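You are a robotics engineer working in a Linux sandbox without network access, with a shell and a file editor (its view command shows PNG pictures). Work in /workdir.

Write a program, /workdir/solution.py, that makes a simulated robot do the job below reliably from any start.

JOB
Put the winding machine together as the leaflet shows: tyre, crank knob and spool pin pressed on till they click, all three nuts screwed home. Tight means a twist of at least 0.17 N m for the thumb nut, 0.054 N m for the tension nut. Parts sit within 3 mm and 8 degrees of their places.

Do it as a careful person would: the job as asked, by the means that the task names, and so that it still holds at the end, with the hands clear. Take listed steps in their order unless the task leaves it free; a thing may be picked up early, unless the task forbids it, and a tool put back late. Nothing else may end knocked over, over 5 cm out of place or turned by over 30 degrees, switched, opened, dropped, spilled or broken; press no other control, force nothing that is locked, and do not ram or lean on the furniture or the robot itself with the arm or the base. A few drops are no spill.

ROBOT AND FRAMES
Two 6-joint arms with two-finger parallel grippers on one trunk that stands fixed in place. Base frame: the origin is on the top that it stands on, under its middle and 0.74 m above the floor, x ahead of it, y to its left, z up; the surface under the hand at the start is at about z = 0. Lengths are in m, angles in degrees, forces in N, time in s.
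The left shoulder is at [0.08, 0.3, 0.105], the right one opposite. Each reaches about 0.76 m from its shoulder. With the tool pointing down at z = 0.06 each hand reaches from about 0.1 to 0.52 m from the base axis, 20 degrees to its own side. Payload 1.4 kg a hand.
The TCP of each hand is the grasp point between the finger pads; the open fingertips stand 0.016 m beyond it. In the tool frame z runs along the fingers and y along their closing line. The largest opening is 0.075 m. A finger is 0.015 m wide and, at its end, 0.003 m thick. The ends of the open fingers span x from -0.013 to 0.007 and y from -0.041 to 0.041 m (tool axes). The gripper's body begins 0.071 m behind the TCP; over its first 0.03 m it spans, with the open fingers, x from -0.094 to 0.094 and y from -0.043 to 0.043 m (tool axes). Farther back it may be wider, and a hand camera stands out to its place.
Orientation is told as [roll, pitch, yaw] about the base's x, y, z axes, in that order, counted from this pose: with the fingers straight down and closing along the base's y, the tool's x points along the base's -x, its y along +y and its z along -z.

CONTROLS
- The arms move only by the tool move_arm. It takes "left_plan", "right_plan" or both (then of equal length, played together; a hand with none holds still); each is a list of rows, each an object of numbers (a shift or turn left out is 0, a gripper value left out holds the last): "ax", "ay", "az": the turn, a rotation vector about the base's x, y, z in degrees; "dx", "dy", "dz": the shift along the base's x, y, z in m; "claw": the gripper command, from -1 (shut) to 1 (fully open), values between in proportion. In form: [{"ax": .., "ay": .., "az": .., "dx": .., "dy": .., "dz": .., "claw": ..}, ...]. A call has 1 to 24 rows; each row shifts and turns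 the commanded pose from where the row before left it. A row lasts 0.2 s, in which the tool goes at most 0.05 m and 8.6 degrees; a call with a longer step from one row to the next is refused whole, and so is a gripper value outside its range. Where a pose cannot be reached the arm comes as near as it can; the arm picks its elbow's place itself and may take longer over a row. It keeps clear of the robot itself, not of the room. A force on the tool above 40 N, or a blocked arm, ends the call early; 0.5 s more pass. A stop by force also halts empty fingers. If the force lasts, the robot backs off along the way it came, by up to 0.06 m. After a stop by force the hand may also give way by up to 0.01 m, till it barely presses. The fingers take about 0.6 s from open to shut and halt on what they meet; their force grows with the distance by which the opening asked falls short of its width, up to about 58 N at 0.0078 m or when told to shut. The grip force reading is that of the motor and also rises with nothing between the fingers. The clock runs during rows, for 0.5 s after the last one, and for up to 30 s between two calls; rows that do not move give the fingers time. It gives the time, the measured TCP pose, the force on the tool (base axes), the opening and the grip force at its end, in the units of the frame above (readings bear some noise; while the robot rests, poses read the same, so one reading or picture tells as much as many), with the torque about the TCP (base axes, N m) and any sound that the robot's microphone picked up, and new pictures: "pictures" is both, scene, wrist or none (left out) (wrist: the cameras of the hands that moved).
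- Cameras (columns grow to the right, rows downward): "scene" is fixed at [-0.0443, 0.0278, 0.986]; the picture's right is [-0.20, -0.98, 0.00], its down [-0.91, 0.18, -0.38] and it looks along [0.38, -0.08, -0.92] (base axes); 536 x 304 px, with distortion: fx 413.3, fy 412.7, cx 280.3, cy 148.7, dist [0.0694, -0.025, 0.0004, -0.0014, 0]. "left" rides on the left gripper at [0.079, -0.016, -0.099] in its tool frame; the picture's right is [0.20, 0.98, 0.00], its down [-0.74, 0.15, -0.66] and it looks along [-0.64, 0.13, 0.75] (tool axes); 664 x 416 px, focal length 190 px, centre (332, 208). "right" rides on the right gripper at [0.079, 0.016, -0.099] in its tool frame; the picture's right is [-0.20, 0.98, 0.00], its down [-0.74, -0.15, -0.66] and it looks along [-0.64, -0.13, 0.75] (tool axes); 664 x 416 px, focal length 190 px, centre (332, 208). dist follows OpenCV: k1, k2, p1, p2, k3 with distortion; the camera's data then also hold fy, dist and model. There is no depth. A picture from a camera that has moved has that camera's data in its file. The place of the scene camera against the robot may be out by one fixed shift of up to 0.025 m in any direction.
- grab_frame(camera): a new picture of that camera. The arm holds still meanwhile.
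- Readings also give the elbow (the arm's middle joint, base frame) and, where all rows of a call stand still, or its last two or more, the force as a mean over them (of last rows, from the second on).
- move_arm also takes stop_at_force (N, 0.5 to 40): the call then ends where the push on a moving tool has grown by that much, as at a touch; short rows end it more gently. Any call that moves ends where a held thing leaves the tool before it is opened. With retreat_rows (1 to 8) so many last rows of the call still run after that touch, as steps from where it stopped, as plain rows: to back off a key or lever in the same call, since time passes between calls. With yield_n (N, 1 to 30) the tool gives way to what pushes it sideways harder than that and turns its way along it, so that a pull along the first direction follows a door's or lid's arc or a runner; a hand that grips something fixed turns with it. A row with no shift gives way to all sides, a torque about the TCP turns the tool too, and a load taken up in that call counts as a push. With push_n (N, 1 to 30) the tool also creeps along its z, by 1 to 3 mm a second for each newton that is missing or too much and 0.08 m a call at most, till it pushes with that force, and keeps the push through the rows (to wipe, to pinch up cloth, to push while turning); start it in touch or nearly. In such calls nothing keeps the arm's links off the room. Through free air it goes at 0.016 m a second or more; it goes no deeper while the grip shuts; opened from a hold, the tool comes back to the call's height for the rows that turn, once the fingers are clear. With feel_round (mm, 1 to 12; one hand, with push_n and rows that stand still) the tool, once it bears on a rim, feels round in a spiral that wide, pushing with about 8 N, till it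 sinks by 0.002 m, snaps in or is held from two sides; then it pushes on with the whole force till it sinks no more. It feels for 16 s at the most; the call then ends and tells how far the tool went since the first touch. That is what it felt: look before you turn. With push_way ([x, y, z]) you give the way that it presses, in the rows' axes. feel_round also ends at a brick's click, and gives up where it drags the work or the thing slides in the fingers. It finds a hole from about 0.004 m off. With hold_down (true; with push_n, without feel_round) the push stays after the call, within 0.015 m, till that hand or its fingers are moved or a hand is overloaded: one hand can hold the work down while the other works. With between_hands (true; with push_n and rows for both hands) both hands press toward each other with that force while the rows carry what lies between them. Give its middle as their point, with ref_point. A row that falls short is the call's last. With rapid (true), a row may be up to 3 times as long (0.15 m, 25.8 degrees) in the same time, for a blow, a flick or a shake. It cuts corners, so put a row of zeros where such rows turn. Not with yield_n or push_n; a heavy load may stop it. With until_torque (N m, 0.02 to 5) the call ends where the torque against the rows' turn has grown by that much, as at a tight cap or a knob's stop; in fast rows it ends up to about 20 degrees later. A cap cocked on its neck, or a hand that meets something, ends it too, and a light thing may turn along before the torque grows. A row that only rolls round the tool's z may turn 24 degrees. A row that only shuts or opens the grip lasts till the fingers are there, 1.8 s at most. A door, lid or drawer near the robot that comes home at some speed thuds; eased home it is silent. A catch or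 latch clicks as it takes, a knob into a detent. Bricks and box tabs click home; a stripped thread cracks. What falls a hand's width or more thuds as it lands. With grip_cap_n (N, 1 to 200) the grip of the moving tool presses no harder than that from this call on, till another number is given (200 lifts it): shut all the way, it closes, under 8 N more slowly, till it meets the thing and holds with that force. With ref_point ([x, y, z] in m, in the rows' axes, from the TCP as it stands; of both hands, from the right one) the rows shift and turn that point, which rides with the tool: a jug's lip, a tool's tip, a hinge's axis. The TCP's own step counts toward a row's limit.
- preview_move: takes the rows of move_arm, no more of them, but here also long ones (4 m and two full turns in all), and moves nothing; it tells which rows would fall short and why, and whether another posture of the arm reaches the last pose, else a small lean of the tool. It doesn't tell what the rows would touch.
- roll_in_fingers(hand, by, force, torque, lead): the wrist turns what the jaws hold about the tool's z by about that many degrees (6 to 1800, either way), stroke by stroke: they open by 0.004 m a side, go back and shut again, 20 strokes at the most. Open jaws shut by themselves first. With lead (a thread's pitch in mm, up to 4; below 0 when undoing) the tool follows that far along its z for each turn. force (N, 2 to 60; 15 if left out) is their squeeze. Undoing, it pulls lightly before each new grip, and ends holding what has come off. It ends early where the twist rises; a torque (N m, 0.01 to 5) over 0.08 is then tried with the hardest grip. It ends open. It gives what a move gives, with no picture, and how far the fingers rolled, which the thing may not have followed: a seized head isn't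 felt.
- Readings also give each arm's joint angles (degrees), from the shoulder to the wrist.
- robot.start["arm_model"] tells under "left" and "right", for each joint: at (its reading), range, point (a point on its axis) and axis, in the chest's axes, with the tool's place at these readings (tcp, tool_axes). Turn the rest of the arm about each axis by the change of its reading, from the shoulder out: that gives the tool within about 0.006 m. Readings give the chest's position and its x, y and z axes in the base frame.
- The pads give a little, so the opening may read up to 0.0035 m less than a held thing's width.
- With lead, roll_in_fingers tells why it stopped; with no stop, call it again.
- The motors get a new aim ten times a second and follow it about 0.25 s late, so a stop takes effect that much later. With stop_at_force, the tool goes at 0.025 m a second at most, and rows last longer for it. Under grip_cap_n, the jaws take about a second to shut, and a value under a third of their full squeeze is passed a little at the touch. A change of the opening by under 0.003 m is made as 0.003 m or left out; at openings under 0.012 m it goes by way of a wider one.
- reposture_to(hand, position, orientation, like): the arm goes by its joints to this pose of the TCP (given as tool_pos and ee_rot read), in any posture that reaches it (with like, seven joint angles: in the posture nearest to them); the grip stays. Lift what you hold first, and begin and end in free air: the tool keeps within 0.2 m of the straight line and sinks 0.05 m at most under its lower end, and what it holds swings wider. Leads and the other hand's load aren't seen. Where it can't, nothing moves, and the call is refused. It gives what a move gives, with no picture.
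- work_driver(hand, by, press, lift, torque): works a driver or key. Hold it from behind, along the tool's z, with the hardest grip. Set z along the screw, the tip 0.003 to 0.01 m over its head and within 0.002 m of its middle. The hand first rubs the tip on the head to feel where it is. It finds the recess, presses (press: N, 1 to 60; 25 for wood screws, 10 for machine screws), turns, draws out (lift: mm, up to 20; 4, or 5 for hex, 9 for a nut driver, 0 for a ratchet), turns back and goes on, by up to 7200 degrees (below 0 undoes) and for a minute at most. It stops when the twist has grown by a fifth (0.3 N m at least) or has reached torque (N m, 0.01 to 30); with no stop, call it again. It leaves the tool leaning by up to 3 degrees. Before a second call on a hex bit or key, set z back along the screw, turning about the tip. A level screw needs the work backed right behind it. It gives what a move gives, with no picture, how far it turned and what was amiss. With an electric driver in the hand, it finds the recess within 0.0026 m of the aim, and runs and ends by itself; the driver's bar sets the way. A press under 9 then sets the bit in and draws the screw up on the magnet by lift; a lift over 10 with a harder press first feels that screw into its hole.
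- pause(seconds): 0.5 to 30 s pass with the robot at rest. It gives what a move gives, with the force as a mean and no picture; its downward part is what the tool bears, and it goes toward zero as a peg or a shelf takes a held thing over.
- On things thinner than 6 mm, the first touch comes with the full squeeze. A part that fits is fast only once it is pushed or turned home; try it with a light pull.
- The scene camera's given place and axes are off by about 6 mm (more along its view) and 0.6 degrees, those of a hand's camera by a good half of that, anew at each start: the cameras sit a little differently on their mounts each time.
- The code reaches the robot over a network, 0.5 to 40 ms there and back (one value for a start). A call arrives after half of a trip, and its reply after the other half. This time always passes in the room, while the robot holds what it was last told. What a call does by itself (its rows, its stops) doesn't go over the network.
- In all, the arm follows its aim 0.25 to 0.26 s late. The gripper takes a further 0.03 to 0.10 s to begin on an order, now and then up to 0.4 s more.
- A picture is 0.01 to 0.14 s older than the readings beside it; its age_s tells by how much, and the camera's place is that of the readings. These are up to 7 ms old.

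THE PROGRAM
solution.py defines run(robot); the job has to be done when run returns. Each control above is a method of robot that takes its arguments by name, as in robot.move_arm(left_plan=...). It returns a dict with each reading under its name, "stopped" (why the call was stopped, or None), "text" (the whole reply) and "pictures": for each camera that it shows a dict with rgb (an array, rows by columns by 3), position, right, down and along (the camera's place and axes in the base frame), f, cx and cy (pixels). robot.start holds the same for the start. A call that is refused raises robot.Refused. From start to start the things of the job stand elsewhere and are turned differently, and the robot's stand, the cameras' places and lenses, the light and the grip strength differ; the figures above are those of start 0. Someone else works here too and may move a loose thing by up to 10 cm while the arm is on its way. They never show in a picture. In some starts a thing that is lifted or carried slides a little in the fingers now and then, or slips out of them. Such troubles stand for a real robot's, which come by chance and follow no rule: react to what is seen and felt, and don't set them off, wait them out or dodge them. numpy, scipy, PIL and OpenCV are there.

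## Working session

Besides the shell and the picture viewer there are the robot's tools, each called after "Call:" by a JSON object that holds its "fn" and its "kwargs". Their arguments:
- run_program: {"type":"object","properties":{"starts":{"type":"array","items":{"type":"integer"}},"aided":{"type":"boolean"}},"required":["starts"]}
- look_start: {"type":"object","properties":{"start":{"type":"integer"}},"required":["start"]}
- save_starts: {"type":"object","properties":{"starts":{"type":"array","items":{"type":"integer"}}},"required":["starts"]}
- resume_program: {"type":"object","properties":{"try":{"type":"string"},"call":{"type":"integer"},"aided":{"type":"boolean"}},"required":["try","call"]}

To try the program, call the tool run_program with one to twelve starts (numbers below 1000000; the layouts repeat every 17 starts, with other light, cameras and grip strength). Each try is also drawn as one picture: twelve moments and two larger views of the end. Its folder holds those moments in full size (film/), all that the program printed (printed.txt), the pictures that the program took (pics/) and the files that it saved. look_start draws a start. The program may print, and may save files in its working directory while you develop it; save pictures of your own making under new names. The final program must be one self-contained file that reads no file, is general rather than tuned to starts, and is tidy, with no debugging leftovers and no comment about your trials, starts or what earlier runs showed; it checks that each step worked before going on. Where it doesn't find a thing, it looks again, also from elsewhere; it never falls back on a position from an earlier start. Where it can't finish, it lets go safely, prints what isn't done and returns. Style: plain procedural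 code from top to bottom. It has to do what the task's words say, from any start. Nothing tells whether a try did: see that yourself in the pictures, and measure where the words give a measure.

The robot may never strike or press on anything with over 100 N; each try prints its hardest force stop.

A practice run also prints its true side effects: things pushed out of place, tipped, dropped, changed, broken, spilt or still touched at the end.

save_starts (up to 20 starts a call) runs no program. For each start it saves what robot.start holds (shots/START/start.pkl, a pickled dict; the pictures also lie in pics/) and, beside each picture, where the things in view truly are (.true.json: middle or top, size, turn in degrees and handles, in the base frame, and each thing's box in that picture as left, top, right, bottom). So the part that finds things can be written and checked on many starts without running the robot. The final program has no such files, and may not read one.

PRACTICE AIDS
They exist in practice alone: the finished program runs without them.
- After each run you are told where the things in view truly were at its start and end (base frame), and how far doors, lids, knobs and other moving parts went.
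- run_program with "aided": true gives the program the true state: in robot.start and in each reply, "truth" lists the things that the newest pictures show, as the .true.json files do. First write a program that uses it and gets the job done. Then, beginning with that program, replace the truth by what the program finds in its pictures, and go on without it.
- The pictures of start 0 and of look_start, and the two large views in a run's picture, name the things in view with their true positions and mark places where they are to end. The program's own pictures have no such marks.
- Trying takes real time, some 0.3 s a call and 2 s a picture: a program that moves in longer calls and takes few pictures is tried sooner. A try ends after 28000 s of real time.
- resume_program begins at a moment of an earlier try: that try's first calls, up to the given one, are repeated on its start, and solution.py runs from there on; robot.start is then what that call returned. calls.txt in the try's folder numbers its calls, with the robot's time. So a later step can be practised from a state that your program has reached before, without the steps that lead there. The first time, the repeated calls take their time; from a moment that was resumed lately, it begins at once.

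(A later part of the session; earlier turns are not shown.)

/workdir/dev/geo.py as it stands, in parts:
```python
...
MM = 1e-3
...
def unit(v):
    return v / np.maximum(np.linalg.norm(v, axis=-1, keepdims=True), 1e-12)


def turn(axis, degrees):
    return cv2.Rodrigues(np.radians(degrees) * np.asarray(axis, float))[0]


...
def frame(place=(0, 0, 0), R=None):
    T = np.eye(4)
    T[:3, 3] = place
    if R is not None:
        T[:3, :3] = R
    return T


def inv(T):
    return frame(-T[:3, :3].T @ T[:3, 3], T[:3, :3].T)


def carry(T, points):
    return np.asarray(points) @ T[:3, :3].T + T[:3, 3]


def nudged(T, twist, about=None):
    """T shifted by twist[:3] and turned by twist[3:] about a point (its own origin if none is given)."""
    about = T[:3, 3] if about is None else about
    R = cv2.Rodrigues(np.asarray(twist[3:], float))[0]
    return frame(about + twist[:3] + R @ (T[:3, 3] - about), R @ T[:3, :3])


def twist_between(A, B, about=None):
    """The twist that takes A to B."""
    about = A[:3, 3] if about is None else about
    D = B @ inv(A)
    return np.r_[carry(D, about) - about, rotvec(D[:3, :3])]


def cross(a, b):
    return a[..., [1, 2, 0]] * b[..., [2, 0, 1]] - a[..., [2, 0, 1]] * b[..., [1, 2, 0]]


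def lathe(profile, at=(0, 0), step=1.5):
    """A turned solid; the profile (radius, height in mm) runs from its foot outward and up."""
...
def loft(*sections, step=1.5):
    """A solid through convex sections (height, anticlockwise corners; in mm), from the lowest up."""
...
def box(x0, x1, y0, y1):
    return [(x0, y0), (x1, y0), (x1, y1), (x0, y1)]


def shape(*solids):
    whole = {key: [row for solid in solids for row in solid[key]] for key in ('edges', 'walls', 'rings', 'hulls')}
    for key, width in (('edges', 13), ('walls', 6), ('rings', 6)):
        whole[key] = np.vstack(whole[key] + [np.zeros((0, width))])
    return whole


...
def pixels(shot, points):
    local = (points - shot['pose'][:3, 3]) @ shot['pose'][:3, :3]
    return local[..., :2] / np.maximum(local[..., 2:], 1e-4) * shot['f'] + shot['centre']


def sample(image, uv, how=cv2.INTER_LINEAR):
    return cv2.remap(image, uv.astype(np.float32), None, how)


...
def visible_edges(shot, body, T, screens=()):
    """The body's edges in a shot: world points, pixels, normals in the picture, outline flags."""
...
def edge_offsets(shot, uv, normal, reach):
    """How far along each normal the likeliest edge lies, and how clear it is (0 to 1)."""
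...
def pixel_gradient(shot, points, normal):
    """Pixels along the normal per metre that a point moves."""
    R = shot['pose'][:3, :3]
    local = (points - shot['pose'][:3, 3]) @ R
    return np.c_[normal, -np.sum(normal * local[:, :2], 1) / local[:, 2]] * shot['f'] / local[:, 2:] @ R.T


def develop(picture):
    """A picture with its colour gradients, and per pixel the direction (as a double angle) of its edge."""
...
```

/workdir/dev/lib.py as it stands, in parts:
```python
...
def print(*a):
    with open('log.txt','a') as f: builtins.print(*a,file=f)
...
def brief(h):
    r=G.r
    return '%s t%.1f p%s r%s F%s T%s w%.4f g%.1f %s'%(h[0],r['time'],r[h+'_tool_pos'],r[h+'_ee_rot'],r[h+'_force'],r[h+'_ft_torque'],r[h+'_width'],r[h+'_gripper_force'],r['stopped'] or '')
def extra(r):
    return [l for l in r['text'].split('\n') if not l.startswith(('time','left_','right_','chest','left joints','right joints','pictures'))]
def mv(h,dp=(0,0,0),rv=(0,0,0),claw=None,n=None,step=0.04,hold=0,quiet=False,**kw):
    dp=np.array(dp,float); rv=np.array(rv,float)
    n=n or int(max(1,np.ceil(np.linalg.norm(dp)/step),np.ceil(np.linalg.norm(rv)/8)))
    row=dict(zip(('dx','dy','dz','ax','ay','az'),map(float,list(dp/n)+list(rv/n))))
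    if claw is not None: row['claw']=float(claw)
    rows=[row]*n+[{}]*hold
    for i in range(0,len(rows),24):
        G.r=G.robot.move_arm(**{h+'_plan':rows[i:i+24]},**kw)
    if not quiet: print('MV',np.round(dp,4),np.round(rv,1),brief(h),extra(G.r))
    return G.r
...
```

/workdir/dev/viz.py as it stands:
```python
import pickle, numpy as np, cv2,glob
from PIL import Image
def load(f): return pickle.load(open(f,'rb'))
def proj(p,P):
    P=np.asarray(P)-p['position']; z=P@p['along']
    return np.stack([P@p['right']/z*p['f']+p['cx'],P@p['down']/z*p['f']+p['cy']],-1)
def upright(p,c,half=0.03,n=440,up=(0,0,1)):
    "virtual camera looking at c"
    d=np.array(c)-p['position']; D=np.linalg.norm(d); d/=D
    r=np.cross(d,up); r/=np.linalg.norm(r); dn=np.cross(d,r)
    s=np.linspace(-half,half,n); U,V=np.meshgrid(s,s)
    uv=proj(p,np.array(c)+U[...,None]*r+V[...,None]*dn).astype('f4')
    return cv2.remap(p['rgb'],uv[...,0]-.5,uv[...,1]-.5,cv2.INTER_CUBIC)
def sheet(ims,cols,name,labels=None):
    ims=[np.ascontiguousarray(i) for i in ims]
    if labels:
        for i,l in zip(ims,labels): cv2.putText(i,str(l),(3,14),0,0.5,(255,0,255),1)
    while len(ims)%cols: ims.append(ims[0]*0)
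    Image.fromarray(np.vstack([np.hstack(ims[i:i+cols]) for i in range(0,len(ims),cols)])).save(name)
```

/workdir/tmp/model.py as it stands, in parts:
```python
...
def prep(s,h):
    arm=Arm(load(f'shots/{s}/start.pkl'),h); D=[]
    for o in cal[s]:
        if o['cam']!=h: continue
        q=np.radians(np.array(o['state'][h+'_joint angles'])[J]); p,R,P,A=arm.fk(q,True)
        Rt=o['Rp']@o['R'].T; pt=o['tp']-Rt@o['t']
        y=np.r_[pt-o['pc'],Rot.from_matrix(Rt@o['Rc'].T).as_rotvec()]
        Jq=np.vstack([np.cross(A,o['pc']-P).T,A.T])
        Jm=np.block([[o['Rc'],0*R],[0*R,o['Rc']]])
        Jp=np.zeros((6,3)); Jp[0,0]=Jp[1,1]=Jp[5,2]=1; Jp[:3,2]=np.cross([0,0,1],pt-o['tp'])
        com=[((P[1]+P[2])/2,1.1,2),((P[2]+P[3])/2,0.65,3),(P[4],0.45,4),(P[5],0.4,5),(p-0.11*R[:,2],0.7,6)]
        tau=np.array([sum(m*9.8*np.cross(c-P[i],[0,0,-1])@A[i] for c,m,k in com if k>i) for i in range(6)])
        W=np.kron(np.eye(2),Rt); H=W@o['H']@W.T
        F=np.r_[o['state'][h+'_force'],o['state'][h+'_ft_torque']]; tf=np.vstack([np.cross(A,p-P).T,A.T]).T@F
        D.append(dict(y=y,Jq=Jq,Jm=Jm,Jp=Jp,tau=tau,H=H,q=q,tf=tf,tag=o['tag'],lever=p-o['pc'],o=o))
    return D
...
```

View /workdir/tmp/a.png

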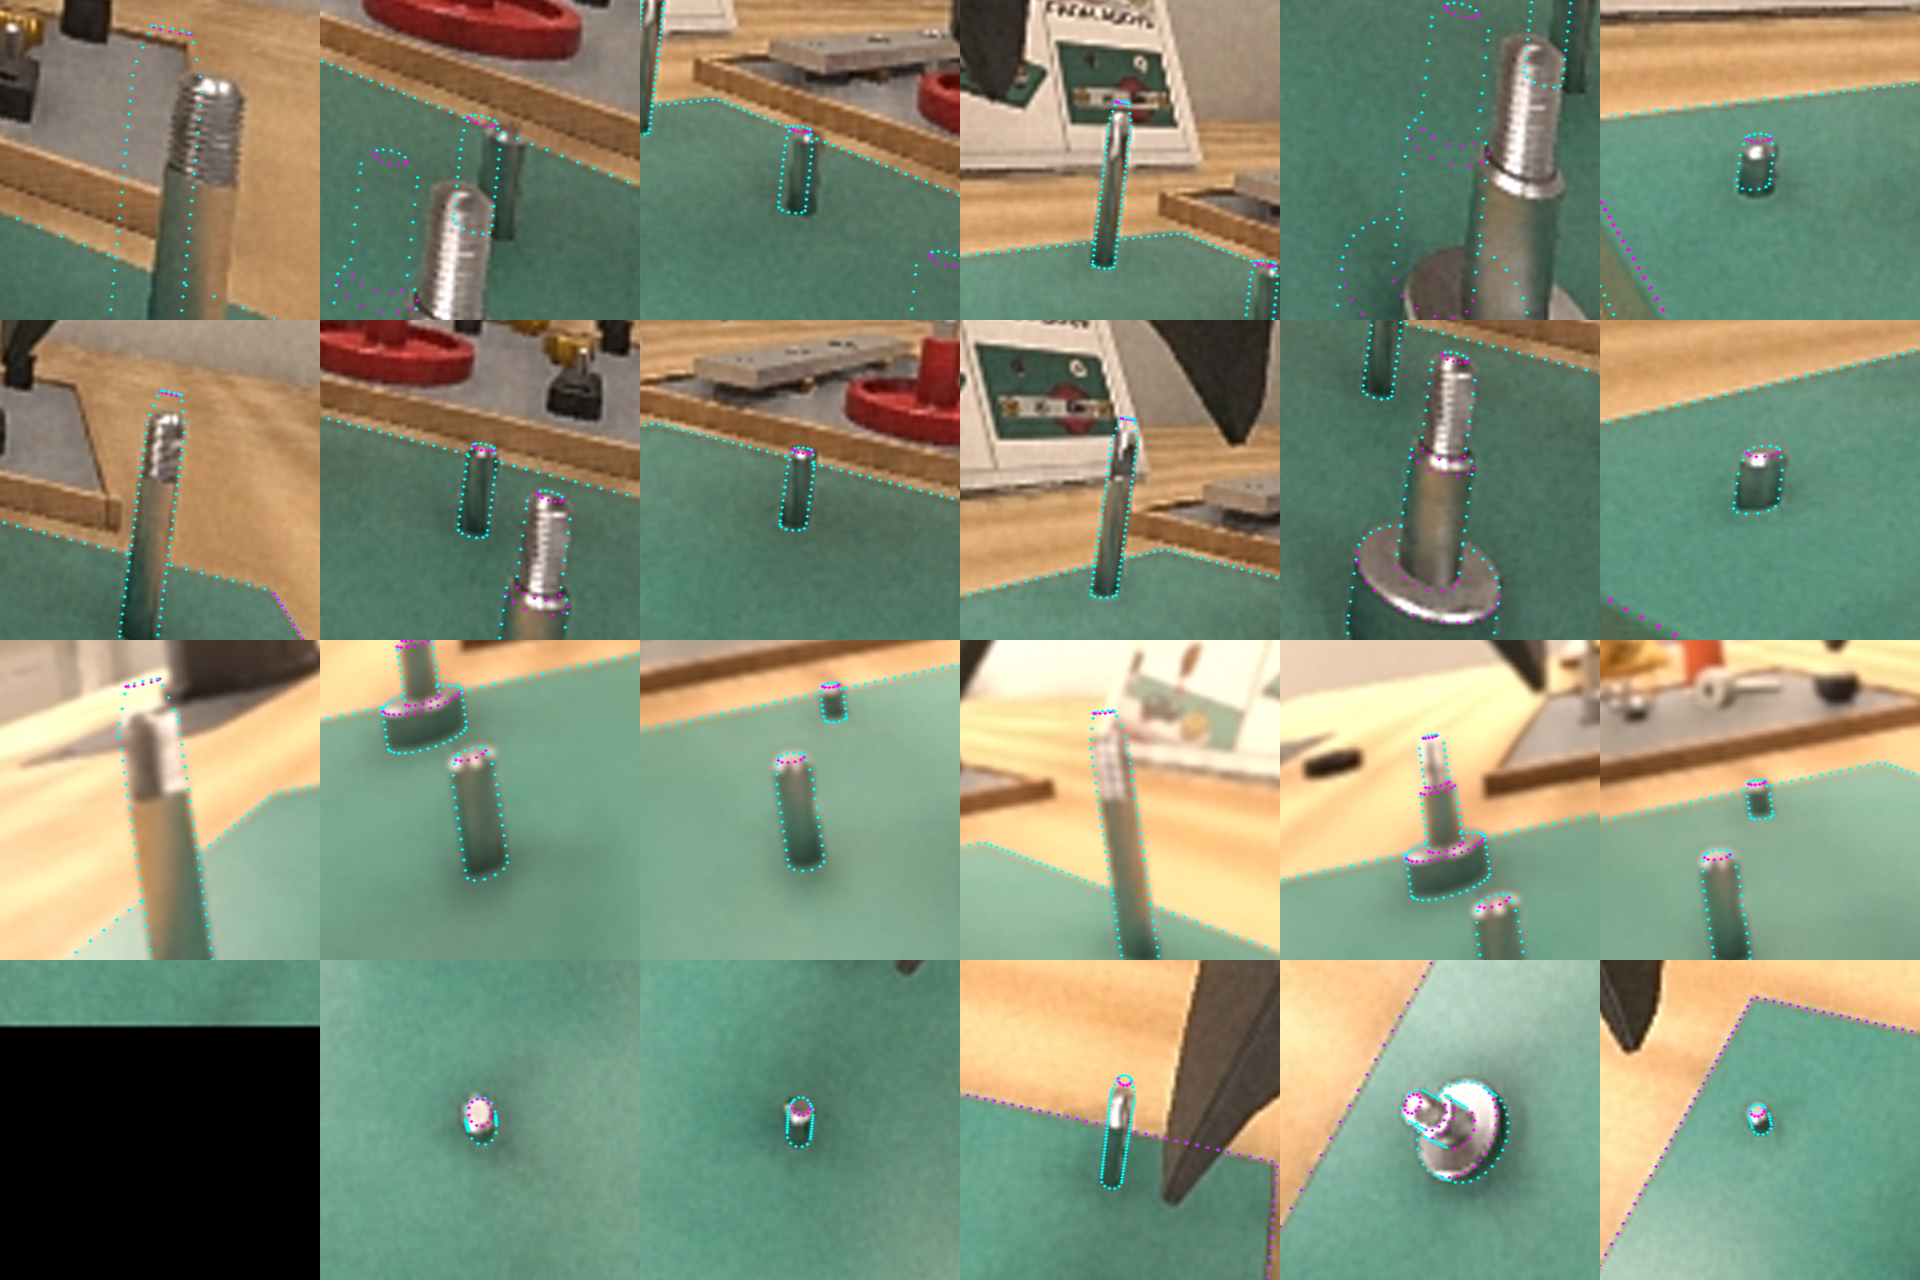

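```bash
cd /workdir
mkdir -p src; python - <<'E'
s=open('/workdir/dev/geo.py').read()
a,b=s.split("def pixels(shot, points):")
open('/workdir/src/p1_geo.py','w').write(a.rstrip()+'\n')
open('/workdir/src/p3_see.py','w').write("def pixels(shot, points):"+b)
E
cat > src/p2_shapes.py <<'E'
POSTS = dict(first=(-72, -22), second=(82, -22), spindle=(-25.5, -22), wheel=(26.1, -22), tension=(-45, 38), stub=(55.1, 42))


def post(name, radius, top):
    return lathe([(0, 10), (radius, 10), (radius, top - 1.5), (radius - 1, top), (0, top)], POSTS[name])


SLAB = loft((-0.8, box(-101.7, 101.7, -65.8, 65.8)), (10, box(-101.6, 101.6, -65.7, 65.7)), step=3)
BASE = shape(SLAB, post('first', 2.9, 50), post('second', 2.9, 50), post('spindle', 2.8, 26.2), post('wheel', 2.8, 26.2),
             post('stub', 2.8, 18.2),
             lathe([(0, 10), (7.8, 10), (7.8, 17.9), (3.4, 17.9), (3.4, 30.3), (2.4, 31.3), (2.4, 40.4), (1.4, 41.6), (0, 41.6)],
                   POSTS['tension']))
FINGER_SECTIONS = [(-62, -62, 8.2, 3.5, 25), (-46, -45.2, 7.6, 2.3, 19.1), (-13.2, -29, 6.2, 0.3, 6.8),
                   (2.5, -18.2, 5.6, 0.15, 4.4), (16, -6.3, 5.1, 0, 2.3)]
FINGERS = {side: shape(loft(*[(z, [(far, side * 0.57), (near, side * (0.57 + bevel)), (near, side * (0.57 + thick)),
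                                   (far, side * (0.57 + thick))][::side])
                              for z, far, near, bevel, thick in FINGER_SECTIONS], step=2)) for side in (1, -1)}
PALM = shape(loft((-200, box(-62, 20, -68, 68)), (-60, box(-62, 20, -68, 68)), step=200))
E
cat >> src/p3_see.py <<'E'


def edge_terms(shot, body, T, reach, screens):
    """Normal equations for the twist of a body that lays its edges on the picture's, and the share that lie on them."""
    points, uv, normal, outline = visible_edges(shot, body, T, screens)
    if len(points) < 4:
        return np.zeros((6, 6)), np.zeros(6), np.zeros(2)
    offset, clear = edge_offsets(shot, uv, normal, reach)
    gradient = pixel_gradient(shot, points, normal)
    rates = np.c_[gradient, cross(points - T[:3, 3], gradient)]
    scatter = max(0.45, reach / 2)
    worth = np.where(outline, 1, 0.4)
    weight = worth * clear / (scatter + offset ** 2 / scatter) ** 2
    return rates.T @ (rates * weight[:, None]), rates.T @ (weight * offset), np.array([worth @ (clear / (1 + offset ** 2)), worth.sum()])


def settle(views, T, spread, reaches=(3, 2, 1.5, 1, 1), guess=None, wobble=None):
    """Fits a pose to the edges in views (shot, body, pose of the body on T, screens); spread is its prior covariance.

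    Gives the pose, the information that the edges hold on it, and the share of them that were found."""
    pose = T if guess is None else guess
    for reach in reaches:
        info, pull, found = np.zeros((6, 6)), np.zeros(6), np.zeros(2)
        for shot, body, on, screens in views:
            H, b, share = edge_terms(shot, body, pose @ on, reach, screens)
            lever = screws(np.tile(pose[:3, 3], (3, 1)), np.eye(3), (pose @ on)[:3, 3])
            lever = np.c_[np.eye(6)[:, :3], lever]
            H, b = lever.T @ H @ lever, lever.T @ b
            soften = np.eye(6) if wobble is None else np.linalg.inv(np.eye(6) + H @ wobble)
            info, pull, found = info + soften @ H, pull + soften @ b, found + share
        moved = twist_between(T, pose)
        pose = nudged(T, spread @ np.linalg.solve(np.eye(6) + info @ spread, pull + info @ moved))
    return pose, info, found[0] / (found[1] + 3)


def screws(points, axes, about):
    """As columns, the twists about a point that unit turns round the given axes cause."""
    return np.r_[cross(axes, about - points).T, axes.T]


def spread_of(shift, tilt):
    """A pose covariance from deviations along (mm) and about (degrees) the three axes."""
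    return np.diag(np.r_[np.broadcast_to(shift, 3) * MM, np.radians(np.broadcast_to(tilt, 3))] ** 2)


def greenness(image):
    red, green = image[..., 0], image[..., 1]
    return (green - red) / (green + red + 20)


def green_only(shot):
    """The shot with nothing in it but the base's green."""
    mask = np.clip((cv2.GaussianBlur(greenness(shot['image']), (0, 0), 1) - 0.04) * 12, 0, 1) * 200
    return dict(shot, **develop(dict(rgb=np.dstack([mask, mask]), f=shot['f'], cx=shot['centre'][0] + 0.5, cy=shot['centre'][1] + 0.5)))
E
cat > src/p4_arm.py <<'E'
JOINTS = [0, 1, 3, 4, 5, 6]
DOWN = np.diag([-1.0, 1, -1])
BACKLASH = np.radians(0.08)
ARM_ERRORS = np.r_[[6 * MM] * 3, np.radians([1] * 3), np.radians([2.5] * 6), [3 * MM] * 3, np.radians([0.3] * 3)]
JOINT_NOISE = np.radians(0.1)
cell = {}


def tool_reading(reply, hand):
    return frame(reply[hand + '_tool_pos'], Rotation.from_euler('xyz', reply[hand + '_ee_rot'], degrees=True).as_matrix() @ DOWN)


def camera_reading(picture):
    return frame(picture['position'], Rotation.from_matrix(np.c_[picture['right'], picture['down'], picture['along']]).as_matrix())


def new_arm(start, hand):
    model, chest = start['arm_model'][hand], np.array(start['chest position'])
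    at = np.radians(model['at'])[JOINTS]
    return dict(hand=hand, side=1 if hand == 'left' else -1, at=at, q=at, slack=np.zeros(6), errors=np.zeros(18),
                limits=np.radians(model['range'])[JOINTS] + np.radians([1, -1]),
                points=np.array(model['point'])[JOINTS] + chest, axes=unit(np.array(model['axis'])[JOINTS]),
                tool=frame(model['tcp'] + chest, Rotation.from_matrix(np.transpose(model['tool_axes'])).as_matrix()),
                mount=inv(tool_reading(start, hand)) @ camera_reading(start['pictures'][hand]),
                width=start[hand + '_width'], covariance=np.diag(ARM_ERRORS ** 2), sightings=[], mount_terms=(np.zeros((6, 6)), np.zeros(6)))


def chain(arm, q, root=np.eye(4)):
    """The tool's pose at these joint angles, with a point on each joint's axis and its direction."""
    T, points, axes = root, [], []
    for point, axis, angle in zip(arm['points'], arm['axes'], q - arm['at']):
        points.append(T[:3, :3] @ point + T[:3, 3])
        axes.append(T[:3, :3] @ axis)
        R = cv2.Rodrigues(angle * axis)[0]
        T = T @ frame(point - R @ point, R)
    return T @ arm['tool'], np.array(points), np.array(axes)


def true_chain(arm, q):
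    """The same with the arm's errors as far as they have been learnt."""
    return chain(arm, q + arm['errors'][6:12], nudged(np.eye(4), arm['errors'][:6], arm['points'][0]))


def joints_now(arm):
    return arm['q'] - BACKLASH * arm['slack']


def tool_now(arm):
    return true_chain(arm, joints_now(arm))[0]


def camera_on_tool(arm):
    return nudged(arm['mount'], arm['errors'][12:])


def solve(arm, T, q, model=true_chain):
    """Joint angles within their limits that put the tool at T, its place before its bearing; and what is left over."""
    weight = np.array([1, 1, 1, 0.03, 0.03, 0.03])
    low, high = arm['limits'].T
    for _ in range(30):
        pose, points, axes = model(arm, q)
        miss, rates = twist_between(pose, T), screws(points, axes, pose[:3, 3]) * weight[:, None]
        free = np.ones(6, bool)
        for _ in range(2):
            step = np.linalg.solve((rates * free).T @ (rates * free) + 1e-7 * np.eye(6), (rates * free).T @ (miss * weight))
            free &= ~((q <= low) & (step < 0) | (q >= high) & (step > 0))
        if abs(step).max() < 1e-4:
            break
        q = np.clip(q + step * min(1, 0.5 / abs(step).max()), low, high)
    return q, miss


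def take_readings(reply):
    cell['reply'] = reply
    for hand, arm in cell['arms'].items():
        rough = np.radians(reply[hand + '_joint angles'])[JOINTS]
        pose, points, axes = chain(arm, rough)
        weight = np.array([1, 1, 1, 0.06, 0.06, 0.06])
        rates = screws(points, axes, pose[:3, 3]) * weight[:, None]
        q = rough + np.linalg.solve(rates.T @ rates + 0.06 ** 2 * np.eye(6), rates.T @ (twist_between(pose, tool_reading(reply, hand)) * weight))
        arm['slack'] = np.clip(arm['slack'] + (q - arm['q']) / 0.004, -1, 1)
        arm.update(q=q, width=reply[hand + '_width'], force=np.array(reply[hand + '_force']))
    return reply


def camera_rates(arm, q, about):
    """The camera's pose, and its twists about a point per unit of each of the arm's errors."""
    tool, points, axes = true_chain(arm, q)
    camera = tool @ camera_on_tool(arm)
    root, eye, turned = np.tile(arm['points'][0], (3, 1)), np.tile(camera[:3, 3], (3, 1)), tool[:3, :3]
    return camera, np.c_[np.eye(6)[:, :3], screws(root, np.eye(3), about), screws(points, axes, about),
                         np.r_[turned, 0 * turned], screws(eye, turned.T, about)]


def calibrate():
    """Fits both arms' errors, and the places where the base has stood, to all sightings of the base."""
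    arms, places = list(cell['arms'].values()), cell['places']
    size = 36 + 3 * len(places)
    for _ in range(2):
        H = np.diag(np.r_[ARM_ERRORS ** -2, ARM_ERRORS ** -2, np.full(size - 36, 100.0)])
        b = -np.diag(H) * np.r_[arms[0]['errors'], arms[1]['errors'], np.zeros(size - 36)]
        for k, arm in enumerate(arms):
            mount = slice(18 * k + 12, 18 * k + 18)
            info, seen = arm['mount_terms']
            H[mount, mount] += info
            b[mount] += info @ (seen - arm['errors'][12:])
            for q, index, camera_on_base, info in arm['sightings']:
                base = places[index]
                camera, rates = camera_rates(arm, q, base[:3, 3])
                miss = twist_between(camera, base @ camera_on_base, base[:3, 3])
                axes = np.kron(np.eye(2), base[:3, :3])
                info = axes @ info @ axes.T
                info = np.linalg.solve(np.eye(6) + info @ rates[:, 6:12] @ rates[:, 6:12].T * JOINT_NOISE ** 2, info)
                info = info / (1 + miss @ info @ miss / 40)
                row = np.zeros((6, size))
                row[:, 18 * k:18 * k + 18], row[:, 36 + 3 * index:39 + 3 * index] = rates, -np.eye(6)[:, [0, 1, 5]]
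                H, b = H + row.T @ info @ row, b + row.T @ info @ miss
        covariance = np.linalg.inv(H)
        step = covariance @ b
        for k, arm in enumerate(arms):
            own = np.r_[18 * k:18 * k + 18, size - 3:size]
            arm.update(errors=arm['errors'] + step[18 * k:18 * k + 18], covariance=covariance[np.ix_(own, own)])
        for index, (x, y, yaw) in enumerate(step[36:].reshape(-1, 3)):
            places[index] = nudged(places[index], np.array([x, y, 0, 0, 0, yaw]))


def finger_frames(tool, width):
    return [(FINGERS[side], tool @ frame((0, side * width / 2, 0))) for side in (1, -1)]


def shot_from(arm, picture):
    shot = develop(picture)
    q = joints_now(arm)
    tool = true_chain(arm, q)[0]
    return dict(shot, arm=arm, q=q, tool=tool, pose=tool @ camera_on_tool(arm), hand=finger_frames(tool, arm['width']) + [(PALM, tool)])


def look(arm):
    return shot_from(arm, cell['robot'].grab_frame(camera=arm['hand'])['pictures'][arm['hand']])


def measure_mount(arm, shot):
    """Learns how the camera sits on the hand from the outline of the open fingers."""
    shot = dict(shot, pose=arm['mount'])
    steps = np.arange(-10, 11) * MM
    shifts = np.stack(np.meshgrid(steps, steps, steps), -1).reshape(-1, 3)
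    fingers = finger_frames(np.eye(4), arm['width'])
    upper = [(shape(loft((-200, box(-70, 20, -70, 70)), (-42, box(-70, 20, -70, 70)), step=200)), np.eye(4))]
    merit = np.zeros(len(shifts))
    for body, T in fingers:
        points, _, normal, outline = visible_edges(shot, body, T, upper)
        uv = pixels(shot, points[outline] + shifts[:, None])
        across = sample(shot['gx'], uv).sum(2) * normal[outline, 0] + sample(shot['gy'], uv).sum(2) * normal[outline, 1]
        merit += np.sqrt(abs(across)).sum(1)
    eye = frame(arm['mount'][:3, 3])
    views = [(shot, body, inv(eye) @ T, upper) for body, T in fingers]
    pose, info, found = settle(views, eye, spread_of(3, 0.3), (2, 1.5, 1, 1, 1), frame(shifts[merit.argmax()]) @ eye)
    seen = -twist_between(eye, pose)
    arm['mount_terms'] = (np.linalg.solve(np.eye(6) + info @ spread_of(0.2, 0.2), info), seen)
    arm['errors'][12:] = seen
    return found


def base_spread(shot):
    """How far off the base may appear in a shot, as a covariance."""
    arm = shot['arm']
    rates = camera_rates(arm, shot['q'], cell['places'][-1][:3, 3])[1]
    both = np.c_[rates, -np.eye(6)[:, [0, 1, 5]]]
    return both @ arm['covariance'] @ both.T + rates[:, 6:12] @ rates[:, 6:12].T * JOINT_NOISE ** 2


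def sight_base(shot, screens=(), guess=None):
    """Finds the base near where it should be in a shot, and learns from it. Gives its pose in that shot, or None."""
    base, spread = cell['places'][-1], base_spread(shot)
    screens = shot['hand'] + list(screens)
    doubt = np.sqrt(np.trace(spread[:3, :3]) + 0.01 * np.trace(spread[3:, 3:]))
    guesses = [base if guess is None else guess]
    if doubt > 2 * MM:
        top = shape(loft((9.9, box(-101.6, 101.6, -65.7, 65.7)), (10, box(-101.6, 101.6, -65.7, 65.7)), step=4))
        guesses.append(settle([(green_only(shot), top, np.eye(4), screens)], base, 4 * spread, (20, 14, 10, 6, 3, 2), guesses[0])[0])
    fits = [settle([(shot, BASE, np.eye(4), screens)], base, 4 * spread, guess=guess) for guess in guesses]
    pose, info, found = max(fits, key=lambda fit: fit[2])
    shot['found'] = found
    if found < 0.35:
        return None
    axes = np.kron(np.eye(2), pose[:3, :3])
    shot['arm']['sightings'].append((shot['q'], len(cell['places']) - 1, inv(pose) @ shot['pose'], axes.T @ info @ axes / 4))
    return pose
E
cat > dev/build.py <<'E'
import glob
def text(): return '\n\n'.join(open(f).read() for f in sorted(glob.glob('/workdir/src/p*.py')))
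if __name__=='__main__': open('/workdir/dev/core.py','w').write(text())
E
python dev/build.py
cat > tmp/c1.py <<'E'
import sys,time;sys.path.insert(0,'dev')
from core import *
from viz import *
np.set_printoptions(precision=1,suppress=True,linewidth=170)
for s in map(int,sys.argv[1:]):
    st=load(f'shots/{s}/start.pkl'); cell['arms']={h:new_arm(st,h) for h in('left','right')}; take_readings(st)
    for h,a in cell['arms'].items():
        t=time.time(); f=measure_mount(a,shot_from(a,st['pictures'][h])); print(h,'%.2f'%f,a['errors'][12:]*1e3,'%.2fs'%(time.time()-t))
    fs=sorted(glob.glob(f'runs/006_start{s}/s*.pkl')); b=[x for x in load(fs[0])['truth'] if x['name'].endswith('base')][0]
    Tb=frame(np.r_[b['centre'][:2],0],turn(Z,b['yaw'])); cell['places']=[Tb.copy()]; calibrate()
    E=[];t=time.time();F=[]
    for f in fs:
        r=load(f); take_readings(r['state']); a=cell['arms'][r['cam']]; sh=shot_from(a,r['pic'])
        p=sight_base(sh); F.append(sh['found'])
        if p is None: E.append(np.full(6,np.nan)); continue
        e=twist_between(cell['places'][-1],p); E.append(np.r_[e[:3]*1e3,np.degrees(e[3:])]); calibrate()
    E=np.array(E); np.set_printoptions(precision=2)
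    print(s,'t/pic %.2f'%((time.time()-t)/len(fs)),'found',np.percentile(F,[0,10,50,90])); np.set_printoptions(precision=1)
    print(np.linalg.norm(E[:,:3],axis=1)); np.set_printoptions(precision=2); print(np.nanstd(E[np.r_[20:40,60:len(E)]],0)); print(twist_between(Tb,cell['places'][0])*1e3)
    for h,a in cell['arms'].items(): print(h,a['errors'][:3]*1e3,np.degrees(a['errors'][3:12]),a['errors'][12:]*1e3)
    pickle.dump((cell['arms'],cell['places'],Tb),open(f'tmp/cal{s}.pkl','wb'))
E
OMP_NUM_THREADS=1 OPENBLAS_NUM_THREADS=1 python tmp/c1.py 5 0
```

```text
left 0.82 [ 0.5  0.9 -0.7  3.5 -1.5 -1.5] 0.09s
right 0.79 [ 2.4 -3.2 -2.7 -0.   2.9  2. ] 0.08s
5 t/pic 0.06 found [0.46 0.66 0.7  0.74]
[13.6  1.9  1.3  1.1  0.4  1.9  0.7  1.2  1.1  1.6  0.5  0.8  0.8  1.3  0.7  1.   0.7  0.9  0.7  1.3  1.   1.1  0.8  0.4  1.1  1.2  1.2  1.6  1.4  1.1  0.4  0.9  1.7
  0.8  1.3  0.8  0.5  1.2  0.7  2.  17.2  6.4  2.7  2.1  3.4  1.7  1.3  0.3  0.8  1.1  2.   1.   1.6  0.5  1.3  0.9  1.3  1.   1.2  0.3  3.5  0.9  1.7  1.3  1.   1.1
  1.1  1.2  0.5  0.8  0.3  0.5  1.   0.9  1.8  0.2  0.9  1.   0.5  0.6]
[0.88 0.56 0.52 0.12 0.17 0.12]
[-10.15  -1.37   0.     0.     0.    -2.71]
left [-0.55 -0.33 -4.47] [ 0.37 -0.58 -0.09  0.54  0.2   0.53  1.16  0.58 -1.17] [ 0.81  0.72 -0.93 -0.04 -2.   -0.92]
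right [ 0.55  0.33 -3.98] [ 0.15 -1.28 -0.07 -0.46  1.05  0.97  1.95 -0.45 -2.99] [ 2.48 -3.53 -3.27  1.74  1.24  1.63]
left 0.81 [-1.11 -3.57  0.35  4.27 -2.22 -0.17] 0.08s
right 0.72 [ 1.8   0.07  0.81 -0.16  0.5  -0.93] 0.08s
0 t/pic 0.06 found [0.45 0.68 0.71 0.74]
[13.3  1.3  1.9  1.   0.5  0.7  0.3  0.8  0.4  1.4  1.   0.5  0.6  1.   0.7  0.7  1.1  0.4  0.8  1.5  0.8  1.3  0.5  0.6  0.7  1.   0.5  0.7  0.7  0.7  0.3  0.9  1.2
  0.8  1.6  0.4  1.1  0.6  0.5  1.  26.7  3.5  3.6  2.1  3.5  1.9  1.   0.9  0.9  1.7  2.2  1.2  1.5  0.6  0.9  0.3  2.   0.6  1.7  0.4  2.5  1.   1.   1.   1.5  1.6
  1.5  1.6  0.9  1.3  1.1  0.9  0.9  0.5  1.1  0.5  2.   0.4  0.3  1.1]
[0.65 0.56 0.59 0.15 0.14 0.13]
[ -0.76  -6.63   0.     0.     0.   -38.77]
left [-2.02  3.9  -2.53] [ 0.26 -0.74 -0.26  1.63  0.76 -0.22 -2.52 -0.37  0.54] [-0.98 -3.7   0.08  2.33 -2.7   1.02]
right [ 2.02 -3.9  -3.31] [-0.81 -0.9  -0.33 -2.04  0.93  0.71  2.32 -1.75  0.94] [ 2.01  0.27  0.45  4.27 -1.34  0.25]
```

```bash
cd /workdir; df -h . | tail -1; du -sh runs; ls runs/007_start5 | head -8; ls runs/007_start5/pics | head; ls -la runs/007_start5/pics | sed -n 4,8p; head -5 runs/007_start5/calls.txt | cut -c1-200
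cat > src/p5_move.py <<'E'
ROW_KEYS = ('dx', 'dy', 'dz', 'ax', 'ay', 'az')


def pointing(place, yaw, lean=0):
    """A tool pose with the fingers down and the camera looking toward the yaw; a lean swings the tips that way."""
    return frame(place, turn(Z, yaw) @ turn(Y, -lean) @ DOWN)


def bearing_from(arm, place):
    x, y = (place - arm['points'][0])[:2]
    return np.degrees(np.arctan2(y, x))


def posture(arm, T):
    """Joint angles for a pose, and by how many degrees the tool's bearing falls short (180 if its place does)."""
    q, miss = solve(arm, T, np.radians([-bearing_from(arm, T[:3, 3]), 20, 100, 60, 90, 0]))
    return q, np.degrees(np.linalg.norm(miss[3:])) if np.linalg.norm(miss[:3]) < 4 * MM else 180


def claw(width):
    return float(np.clip(width / 0.0375 - 1, -1, 1))


def send(arm, rows, **options):
    for k in range(0, len(rows), 24):
        reply = take_readings(cell['robot'].move_arm(**{arm['hand'] + '_plan': rows[k:k + 24]}, **options))
        if reply['stopped']:
            break
    return reply


def row_between(A, B):
    step = twist_between(A, B)
    return dict(zip(ROW_KEYS, np.r_[step[:3], np.degrees(step[3:])].tolist()))


def sweep(arm, start, end, pace):
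    """Postures from one to another, a row apart: round the arm's foot, the height changing evenly."""
    foot = true_chain(arm, start)[1][0]
    ends = [true_chain(arm, q)[0] for q in (start, end)]
    polar = np.array([[np.hypot(*(T[:2, 3] - foot[:2])), np.arctan2(*(T[1::-1, 3] - foot[1::-1])), T[2, 3]] for T in ends])
    way = np.linalg.norm((polar[1] - polar[0]) * [1, polar[:, 0].max(), 1])
    count = int(np.ceil(max(way / pace, np.linalg.norm(twist_between(*ends)[3:]) / np.radians(7.5), 0.01)))
    while True:
        path = []
        for share in np.arange(1, count) / count:
            q = start + share * (end - start)
            radius, angle, height = polar[0] + share * (polar[1] - polar[0])
            place = foot[0] + radius * np.cos(angle), foot[1] + radius * np.sin(angle), height
            path.append(solve(arm, frame(place, true_chain(arm, q)[0][:3, :3]), q)[0])
        poses = [chain(arm, q)[0] for q in [start] + path + [end]]
        steps = np.array([twist_between(*pair) for pair in zip(poses, poses[1:])])
        if max(np.linalg.norm(steps[:, :3], axis=1).max() / 0.049, np.linalg.norm(steps[:, 3:], axis=1).max() / np.radians(8.5)) < 1:
            return path + [end]
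        count += 1 + count // 8


def glide(arm, goals, pace=0.045, width=None, **options):
    """Takes the tool through poses, each reached as nearly as the arm can."""
    path = [joints_now(arm)]
    for T in goals:
        path += sweep(arm, path[-1], posture(arm, T)[0], pace)
    poses = [chain(arm, q)[0] for q in path]
    rows = [row_between(*pair) for pair in zip(poses, poses[1:])]
    if width is not None:
        rows[0]['claw'] = claw(width)
    return send(arm, rows, **options)


def shift_of(way):
    return frame(np.array(way, float))


def travel(arm, T, height=0.11, **options):
    """Goes to a pose by way of a safe height."""
    here = tool_now(arm)
    goals = [shift_of(Z * (height - pose[2, 3])) @ pose for pose in (here, T) if pose[2, 3] < height - 3 * MM]
    return glide(arm, goals + [T], **options)


def arrive(arm, T, within=1.0 * MM, tries=4):
    """Corrects the last move until the tool is there."""
    for _ in range(tries):
        miss = twist_between(tool_now(arm), T)
        if np.linalg.norm(miss * [1, 1, 0.6, 0.04, 0.04, 0.02]) < within:
            break
        glide(arm, [T])


def set_jaws(arm, width, **options):
    return send(arm, [dict(claw=claw(width))], **options)
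E
python dev/build.py
cat > dev/harness.py <<'E'
import os; os.environ['OMP_NUM_THREADS']=os.environ['OPENBLAS_NUM_THREADS']='1'
import builtins,pickle,time,numpy as np,cv2,traceback,sys
cv2.setNumThreads(1)
np.set_printoptions(precision=1,suppress=True,linewidth=200)
H=dict(n=0,calls=0,truth={},time=0)
def log(*a):
    with open('log.txt','a') as f: builtins.print(*a,file=f)
def note_truth(r):
    T={}
    for t in r.get('truth') or []: T.setdefault(t['name'],[]).append(t)
    for k,v in T.items():
        old=[o for o in H['truth'].get(k,[]) if len(v)==1 and k in('spacer','thumb nut','tension disc') and np.linalg.norm(np.subtract(o['centre'],v[0]['centre']))>0.012]
        H['truth'][k]=v+old[:1]
    H['last']=T
class Proxy:
    def __init__(s,robot): s.r=robot; s.start=robot.start; note_truth(s.start)
    def __getattr__(s,name):
        f=getattr(s.r,name)
        def call(**kw):
            H['calls']+=1
            r=f(**kw); note_truth(r)
            if name=='grab_frame': return r
            if 'time' not in r: log('  #%d'%H['calls'],name,r['text'][:300]); return r
            H['time']=r['time']
            hs=[h for h in('left','right') if h+'_plan' in kw or kw.get('hand')==h] or ['left','right']
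            opt={k:v for k,v in kw.items() if not k.endswith('_plan') and k!='hand'}
            ex=[l for l in r['text'].split('\n') if l and not l.startswith(('time','left_','right_','chest','left joints','right joints','pictures','truth','truly'))]
            for h in hs:
                rows=kw.get(h+'_plan',[]); d=np.array([[w.get(k,0) for k in('dx','dy','dz')] for w in rows]).reshape(-1,3).sum(0)*1e3
                cl=[(w['claw']+1)*37.5 for w in rows if 'claw' in w]
                log('  #%d t%.1f %s %s n%d d%s%s %s-> p%s F%s T%s w%.1f g%.0f'%(H['calls'],r['time'],h[0],name if name!='move_arm' else '',len(rows),d,' c%.0f'%cl[-1] if cl else '',opt or '',np.array(r[h+'_tool_pos'])*1e3,np.array(r[h+'_force']).round().astype(int),r[h+'_ft_torque'],r[h+'_width']*1e3,r[h+'_gripper_force']),r['stopped'] or '',' | '.join(ex)[:500])
            return r
        return call
def hook(core):
    "save every shot's picture and pose"
    core.print=log; orig=core.shot_from
    def shot_from(arm,picture):
        sh=orig(arm,picture); sh['n']=H['n']; os.makedirs('sh',exist_ok=True)
        cv2.imwrite('sh/%03d.png'%H['n'],picture['rgb'][...,::-1])
        pickle.dump(dict(hand=arm['hand'],q=sh['q'],tool=sh['tool'],pose=sh['pose'],width=arm['width'],truth=H.get('last'),base=list(core.cell.get('places',[])),call=H['calls'],time=H['time']),open('sh/%03d.pkl'%H['n'],'wb'))
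        log('  shot %d %s'%(H['n'],arm['hand'][0])); H['n']+=1
        return sh
    core.shot_from=shot_from
def load_shot(core,d,n):
    m=pickle.load(open('%s/sh/%03d.pkl'%(d,n),'rb')); rgb=cv2.imread('%s/sh/%03d.png'%(d,n))[...,::-1].copy()
    return dict(core.develop(dict(rgb=rgb,f=190.5,cx=332,cy=208)),**{**m,'hand':core.finger_frames(m['tool'],m['width'])+[(core.PALM,m['tool'])]},side=m['hand'],n=n)
def which(start):
    for s in range(17):
        d=pickle.load(open('/workdir/shots/%d/start.pkl'%s,'rb'))
        if np.allclose(d['left_tool_pos']+d['right_tool_pos'],list(start['left_tool_pos'])+list(start['right_tool_pos']),atol=4e-4): return s
def preload(core,robot,s):
    "offline calibration of a start; gives truth->own frame"
    arms,places,Tb=pickle.load(open('/workdir/tmp/cal%d.pkl'%s,'rb'))
    core.cell.update(robot=robot,arms=arms,places=places); core.take_readings(robot.start)
    for a in arms.values(): a['sightings']=a['sightings'][::2]
    H['M']=places[0]@core.inv(Tb); H['core']=core
def true(name,k=0):
    t=H['truth'][name][k]; return H['core'].carry(H['M'],np.array(t['centre']))
def rel(name):
    "truth of things in the base's frame"
    c=H['core']; b=H['truth']['winding machine base'][0]; Tb=c.frame(np.r_[b['centre'][:2],0],c.turn(c.Z,b['yaw']))
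    return [(c.carry(c.inv(Tb),np.array(t['centre']))*1e3,'yaw',(t['yaw']-b['yaw']+180)%360-180,'tilt',t['tilt'],t['foot_top_z']) for t in H['last'].get(name,[])]
E
OMP_NUM_THREADS=1 OPENBLAS_NUM_THREADS=1 python tmp/c1.py 7 8 9 16 | grep -A1 -E "t/pic|^\[0\."| cut -c1-120
cat > solution.py <<'E'
import sys; sys.path.insert(0,'/workdir/dev')
from harness import *
import core; hook(core)
from core import *
def yaw_of(T): return np.degrees(np.arctan2(T[1,0],T[0,0]))
def run(robot):
    s=which(robot.start); preload(core,Proxy(robot),s); L,R=cell['arms']['left'],cell['arms']['right']; B=cell['places'][-1]
    if s==0:
        p=carry(B,np.array([0.3,-22,28])*MM); y=yaw_of(B)-90-180
        T=pointing(p,y); log(posture(L,T))
        travel(L,shift_of(Z*0.04)@T); arrive(L,shift_of(Z*0.04)@T); sight_base(look(L))
        glide(L,[T]); arrive(L,T); look(L); set_jaws(L,0); look(L)
        T2=pointing(p+[-0.08,0,0],y+40)
        glide(L,[T2],pace=0.01); look(L); log(H['truth']['winding machine base'])
        glide(L,[shift_of(Z*0.01)@T2],pace=0.005); look(L); log(H['truth']['winding machine base'])
        glide(L,[T2],pace=0.005)
        set_jaws(L,0.075); travel(L,pointing((0.3,0.3,0.12),0)); look(L)
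    else:
        p=true('winder spindle'); p[2]=0.006+0.020+0.016
        T=pointing(p,-30); up=shift_of(Z*0.04)
        travel(L,up@T,width=0.04); arrive(L,up@T); look(L); glide(L,[T]); arrive(L,T); look(L)
        set_jaws(L,0,grip_cap_n=25); look(L); z0=tool_now(L)[2,3]-0.006
        g=carry(B,np.r_[POSTS['spindle'],26.2+4]*MM)+Z*z0; T=pointing(g,-60)
        travel(L,T,0.12); arrive(L,T); sh=look(L); P=sight_base(sh); log(twist_between(B,P)*1e3)
        T=shift_of((P@inv(B)@T-T)[:3,3])@T; arrive(L,T); look(L)
        for i in range(12):
            glide(L,[shift_of(-Z*0.002)@tool_now(L)]); log('foot',(tool_now(L)[2,3]-z0)*1e3, (tool_now(L)-T)[:2,3]*1e3)
            if L['force'][2]>15: break
        look(L); log(rel('winder spindle'))
        set_jaws(L,0.03); glide(L,[shift_of(Z*0.04)@tool_now(L)]); look(L); log(rel('winder spindle'))
E
```

```text
/dev/vda        252G  2.2G   79G   3% /
779M	runs
calls.txt
film
film.png
log.txt
pics
printed.txt
s000.pkl
s001.pkl
000_left.json
000_left.png
000_right.json
000_right.png
000_scene.json
000_scene.png
003_left.json
003_left.png
006_left.json
006_left.png
-rw-r--r-- 1 agent agent    198 Jan  1  1970 000_left.json
-rw-r--r-- 1 agent agent 479790 Jan  1  1970 000_left.png
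-rw-r--r-- 1 agent agent    198 Jan  1  1970 000_right.json
-rw-r--r-- 1 agent agent 334666 Jan  1  1970 000_right.png
-rw-r--r-- 1 agent agent    274 Jan  1  1970 000_scene.json
1 2.7 s move_arm
2 4.1 s move_arm
3 4.1 s grab_frame
4 5.6 s move_arm
5 5.6 s grab_frame
7 t/pic 0.06 found [0.62 0.67 0.71 0.74]
[11.1  1.4  1.4  1.2  0.6  1.5  1.   1.1  0.5  0.6  1.3  1.1  0.9  1.   0.7  1.3  1.   2.   1.4  1.1  2.   1.4  1.3  1.6
--
[0.62 0.67 0.71 0.17 0.15 0.14]
[-0.19  0.46  0.    0.    0.    5.67]
--
8 t/pic 0.06 found [0.62 0.69 0.74 0.77]
[25.9  1.6  3.   2.1  0.8  1.   0.7  1.   1.8  2.2  1.8  1.8  0.7  0.6  0.9  0.9  0.6  0.5  1.1  0.8  0.9  1.2  1.4  0.8
--
[0.76 0.54 0.52 0.11 0.15 0.11]
[-6.52  8.56  0.    0.    0.   27.47]
--
9 t/pic 0.06 found [0.41 0.62 0.71 0.75]
[11.7  2.   0.9  1.1  0.5  1.3  1.3  1.5  1.7  2.   1.8  0.8  1.   1.1  0.9  0.8  1.   0.4  1.1  0.3  0.8  1.   1.   0.2
--
[0.68 0.52 0.5  0.16 0.13 0.11]
[-3.17  0.64  0.    0.    0.    8.58]
--
16 t/pic 0.07 found [0.62 0.64 0.68 0.72]
[11.4  1.4  1.5  1.3  0.5  1.4  1.4  0.2  0.4  0.4  1.   0.4  1.1  1.   0.8  0.9  1.2  1.2  0.7  1.4  0.1  0.6  0.7  0.8
--
[0.62 0.54 0.46 0.12 0.14 0.14]
[  0.92  -6.38   0.     0.     0.   -20.66]
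```

Call:
{"fn": "run_program", "kwargs": {"starts": [5,0], "aided": true}}

```text
start 5: the program ran to its end; ended at 24 s after 33 calls; force stops 0; side effects: none; picture: runs/010_start5/film.png
truly, at the start (base frame, m): winding machine base middle [0.289, -0.004, 0.027], turned 1.0 degrees; winder spindle middle [0.267, 0.238, 0.029], turned 157.0 degrees; drive wheel middle [0.344, -0.18, 0.029], turned -87.0 degrees; spacer middle [0.339, -0.293, 0.016], turned 83.0 degrees; spacer middle [0.262, -0.321, 0.016], turned 92.0 degrees; bearing bar middle [0.427, -0.23, 0.017], turned -87.0 degrees; crank arm middle [0.264, -0.182, 0.016], turned -87.0 degrees; steel bobbin middle [0.309, 0.251, 0.012], turned -163.0 degrees; tension disc middle [0.347, 0.312, 0.016], turned -90.0 degrees; tension disc middle [0.347, 0.25, 0.016], turned -90.0 degrees; winder spool middle [0.403, 0.311, 0.028], turned 162.0 degrees; rubber tyre middle [0.14, 0.257, 0.005], turned -83.0 degrees; thumb nut middle [0.279, -0.259, 0.013], turned -87.0 degrees; thumb nut middle [0.313, -0.331, 0.013], turned -6.0 degrees; crank knob middle [0.264, 0.312, 0.014], turned 144.0 degrees; tension nut middle [0.437, 0.198, 0.013], turned -73.0 degrees
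truly, at the end (base frame, m): winding machine base middle [0.289, -0.004, 0.027], turned 1.0 degrees; winder spindle middle [0.264, -0.027, 0.037], turned 128.0 degrees; drive wheel middle [0.344, -0.18, 0.029], turned -87.0 degrees; spacer middle [0.339, -0.293, 0.016], turned 83.0 degrees; spacer middle [0.262, -0.321, 0.016], turned 92.0 degrees; bearing bar middle [0.427, -0.23, 0.017], turned -87.0 degrees; crank arm middle [0.264, -0.182, 0.016], turned -87.0 degrees; steel bobbin middle [0.309, 0.251, 0.012], turned -163.0 degrees; tension disc middle [0.347, 0.312, 0.016], turned -90.0 degrees; tension disc middle [0.347, 0.25, 0.016], turned -90.0 degrees; winder spool middle [0.403, 0.311, 0.028], turned 162.0 degrees; thumb nut middle [0.279, -0.259, 0.013], turned -87.0 degrees; thumb nut middle [0.313, -0.331, 0.013], turned -6.0 degrees; crank knob middle [0.263, 0.311, 0.014], turned -134.0 degrees; tension nut middle [0.437, 0.198, 0.013], turned -73.0 degrees; spool pin middle [0.408, 0.247, 0.013], turned -19.0 degrees

start 0: the program ran to its end; ended at 16 s after 15 calls; force stops 0; side effects: none; picture: runs/010_start0/film.png
truly, at the start (base frame, m): winding machine base middle [0.291, 0.002, 0.027], turned 171.0 degrees; winder spindle middle [0.354, 0.2, 0.029], turned -93.0 degrees; drive wheel middle [0.383, -0.184, 0.029], turned -102.0 degrees; spacer middle [0.492, -0.346, 0.008], turned 81.0 degrees; spacer middle [0.401, -0.282, 0.016], turned -31.0 degrees; bearing bar middle [0.449, -0.255, 0.017], turned -102.0 degrees; crank arm middle [0.305, -0.165, 0.016], turned -102.0 degrees; steel bobbin middle [0.165, 0.195, 0.006], turned -102.0 degrees; tension disc middle [0.36, 0.324, 0.016], turned -93.0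 degrees; tension disc middle [0.357, 0.262, 0.016], turned -93.0 degrees; winder spool middle [0.404, 0.332, 0.028], turned 17.0 degrees; rubber tyre middle [0.29, 0.225, 0.011], turned -76.0 degrees; thumb nut middle [0.313, -0.301, 0.013], turned 9.0 degrees; thumb nut middle [0.342, -0.263, 0.013], turned 164.0 degrees; crank knob middle [0.159, 0.249, 0.008], turned 117.0 degrees; tension nut middle [0.403, 0.208, 0.013], turned -9.0 degrees
truly, at the end (base frame, m): winding machine base middle [0.223, 0.013, 0.027], turned -151.0 degrees; winder spindle middle [0.354, 0.2, 0.029], turned -93.0 degrees; drive wheel middle [0.383, -0.184, 0.029], turned -102.0 degrees; spacer middle [0.492, -0.346, 0.008], turned 81.0 degrees; spacer middle [0.401, -0.282, 0.016], turned -31.0 degrees; bearing bar middle [0.449, -0.255, 0.017], turned -102.0 degrees; crank arm middle [0.305, -0.165, 0.016], turned -102.0 degrees; steel bobbin middle [0.165, 0.195, 0.006], turned -102.0 degrees; tension disc middle [0.36, 0.324, 0.016], turned -93.0 degrees; tension disc middle [0.357, 0.262, 0.016], turned -93.0 degrees; winder spool middle [0.404, 0.332, 0.028], turned 17.0 degrees; rubber tyre middle [0.29, 0.225, 0.011], turned -76.0 degrees; thumb nut middle [0.313, -0.301, 0.013], turned 9.0 degrees; thumb nut middle [0.342, -0.263, 0.013], turned 164.0 degrees; crank knob middle [0.159, 0.249, 0.008], turned 117.0 degrees; tension nut middle [0.403, 0.208, 0.013], turned -9.0 degrees
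```

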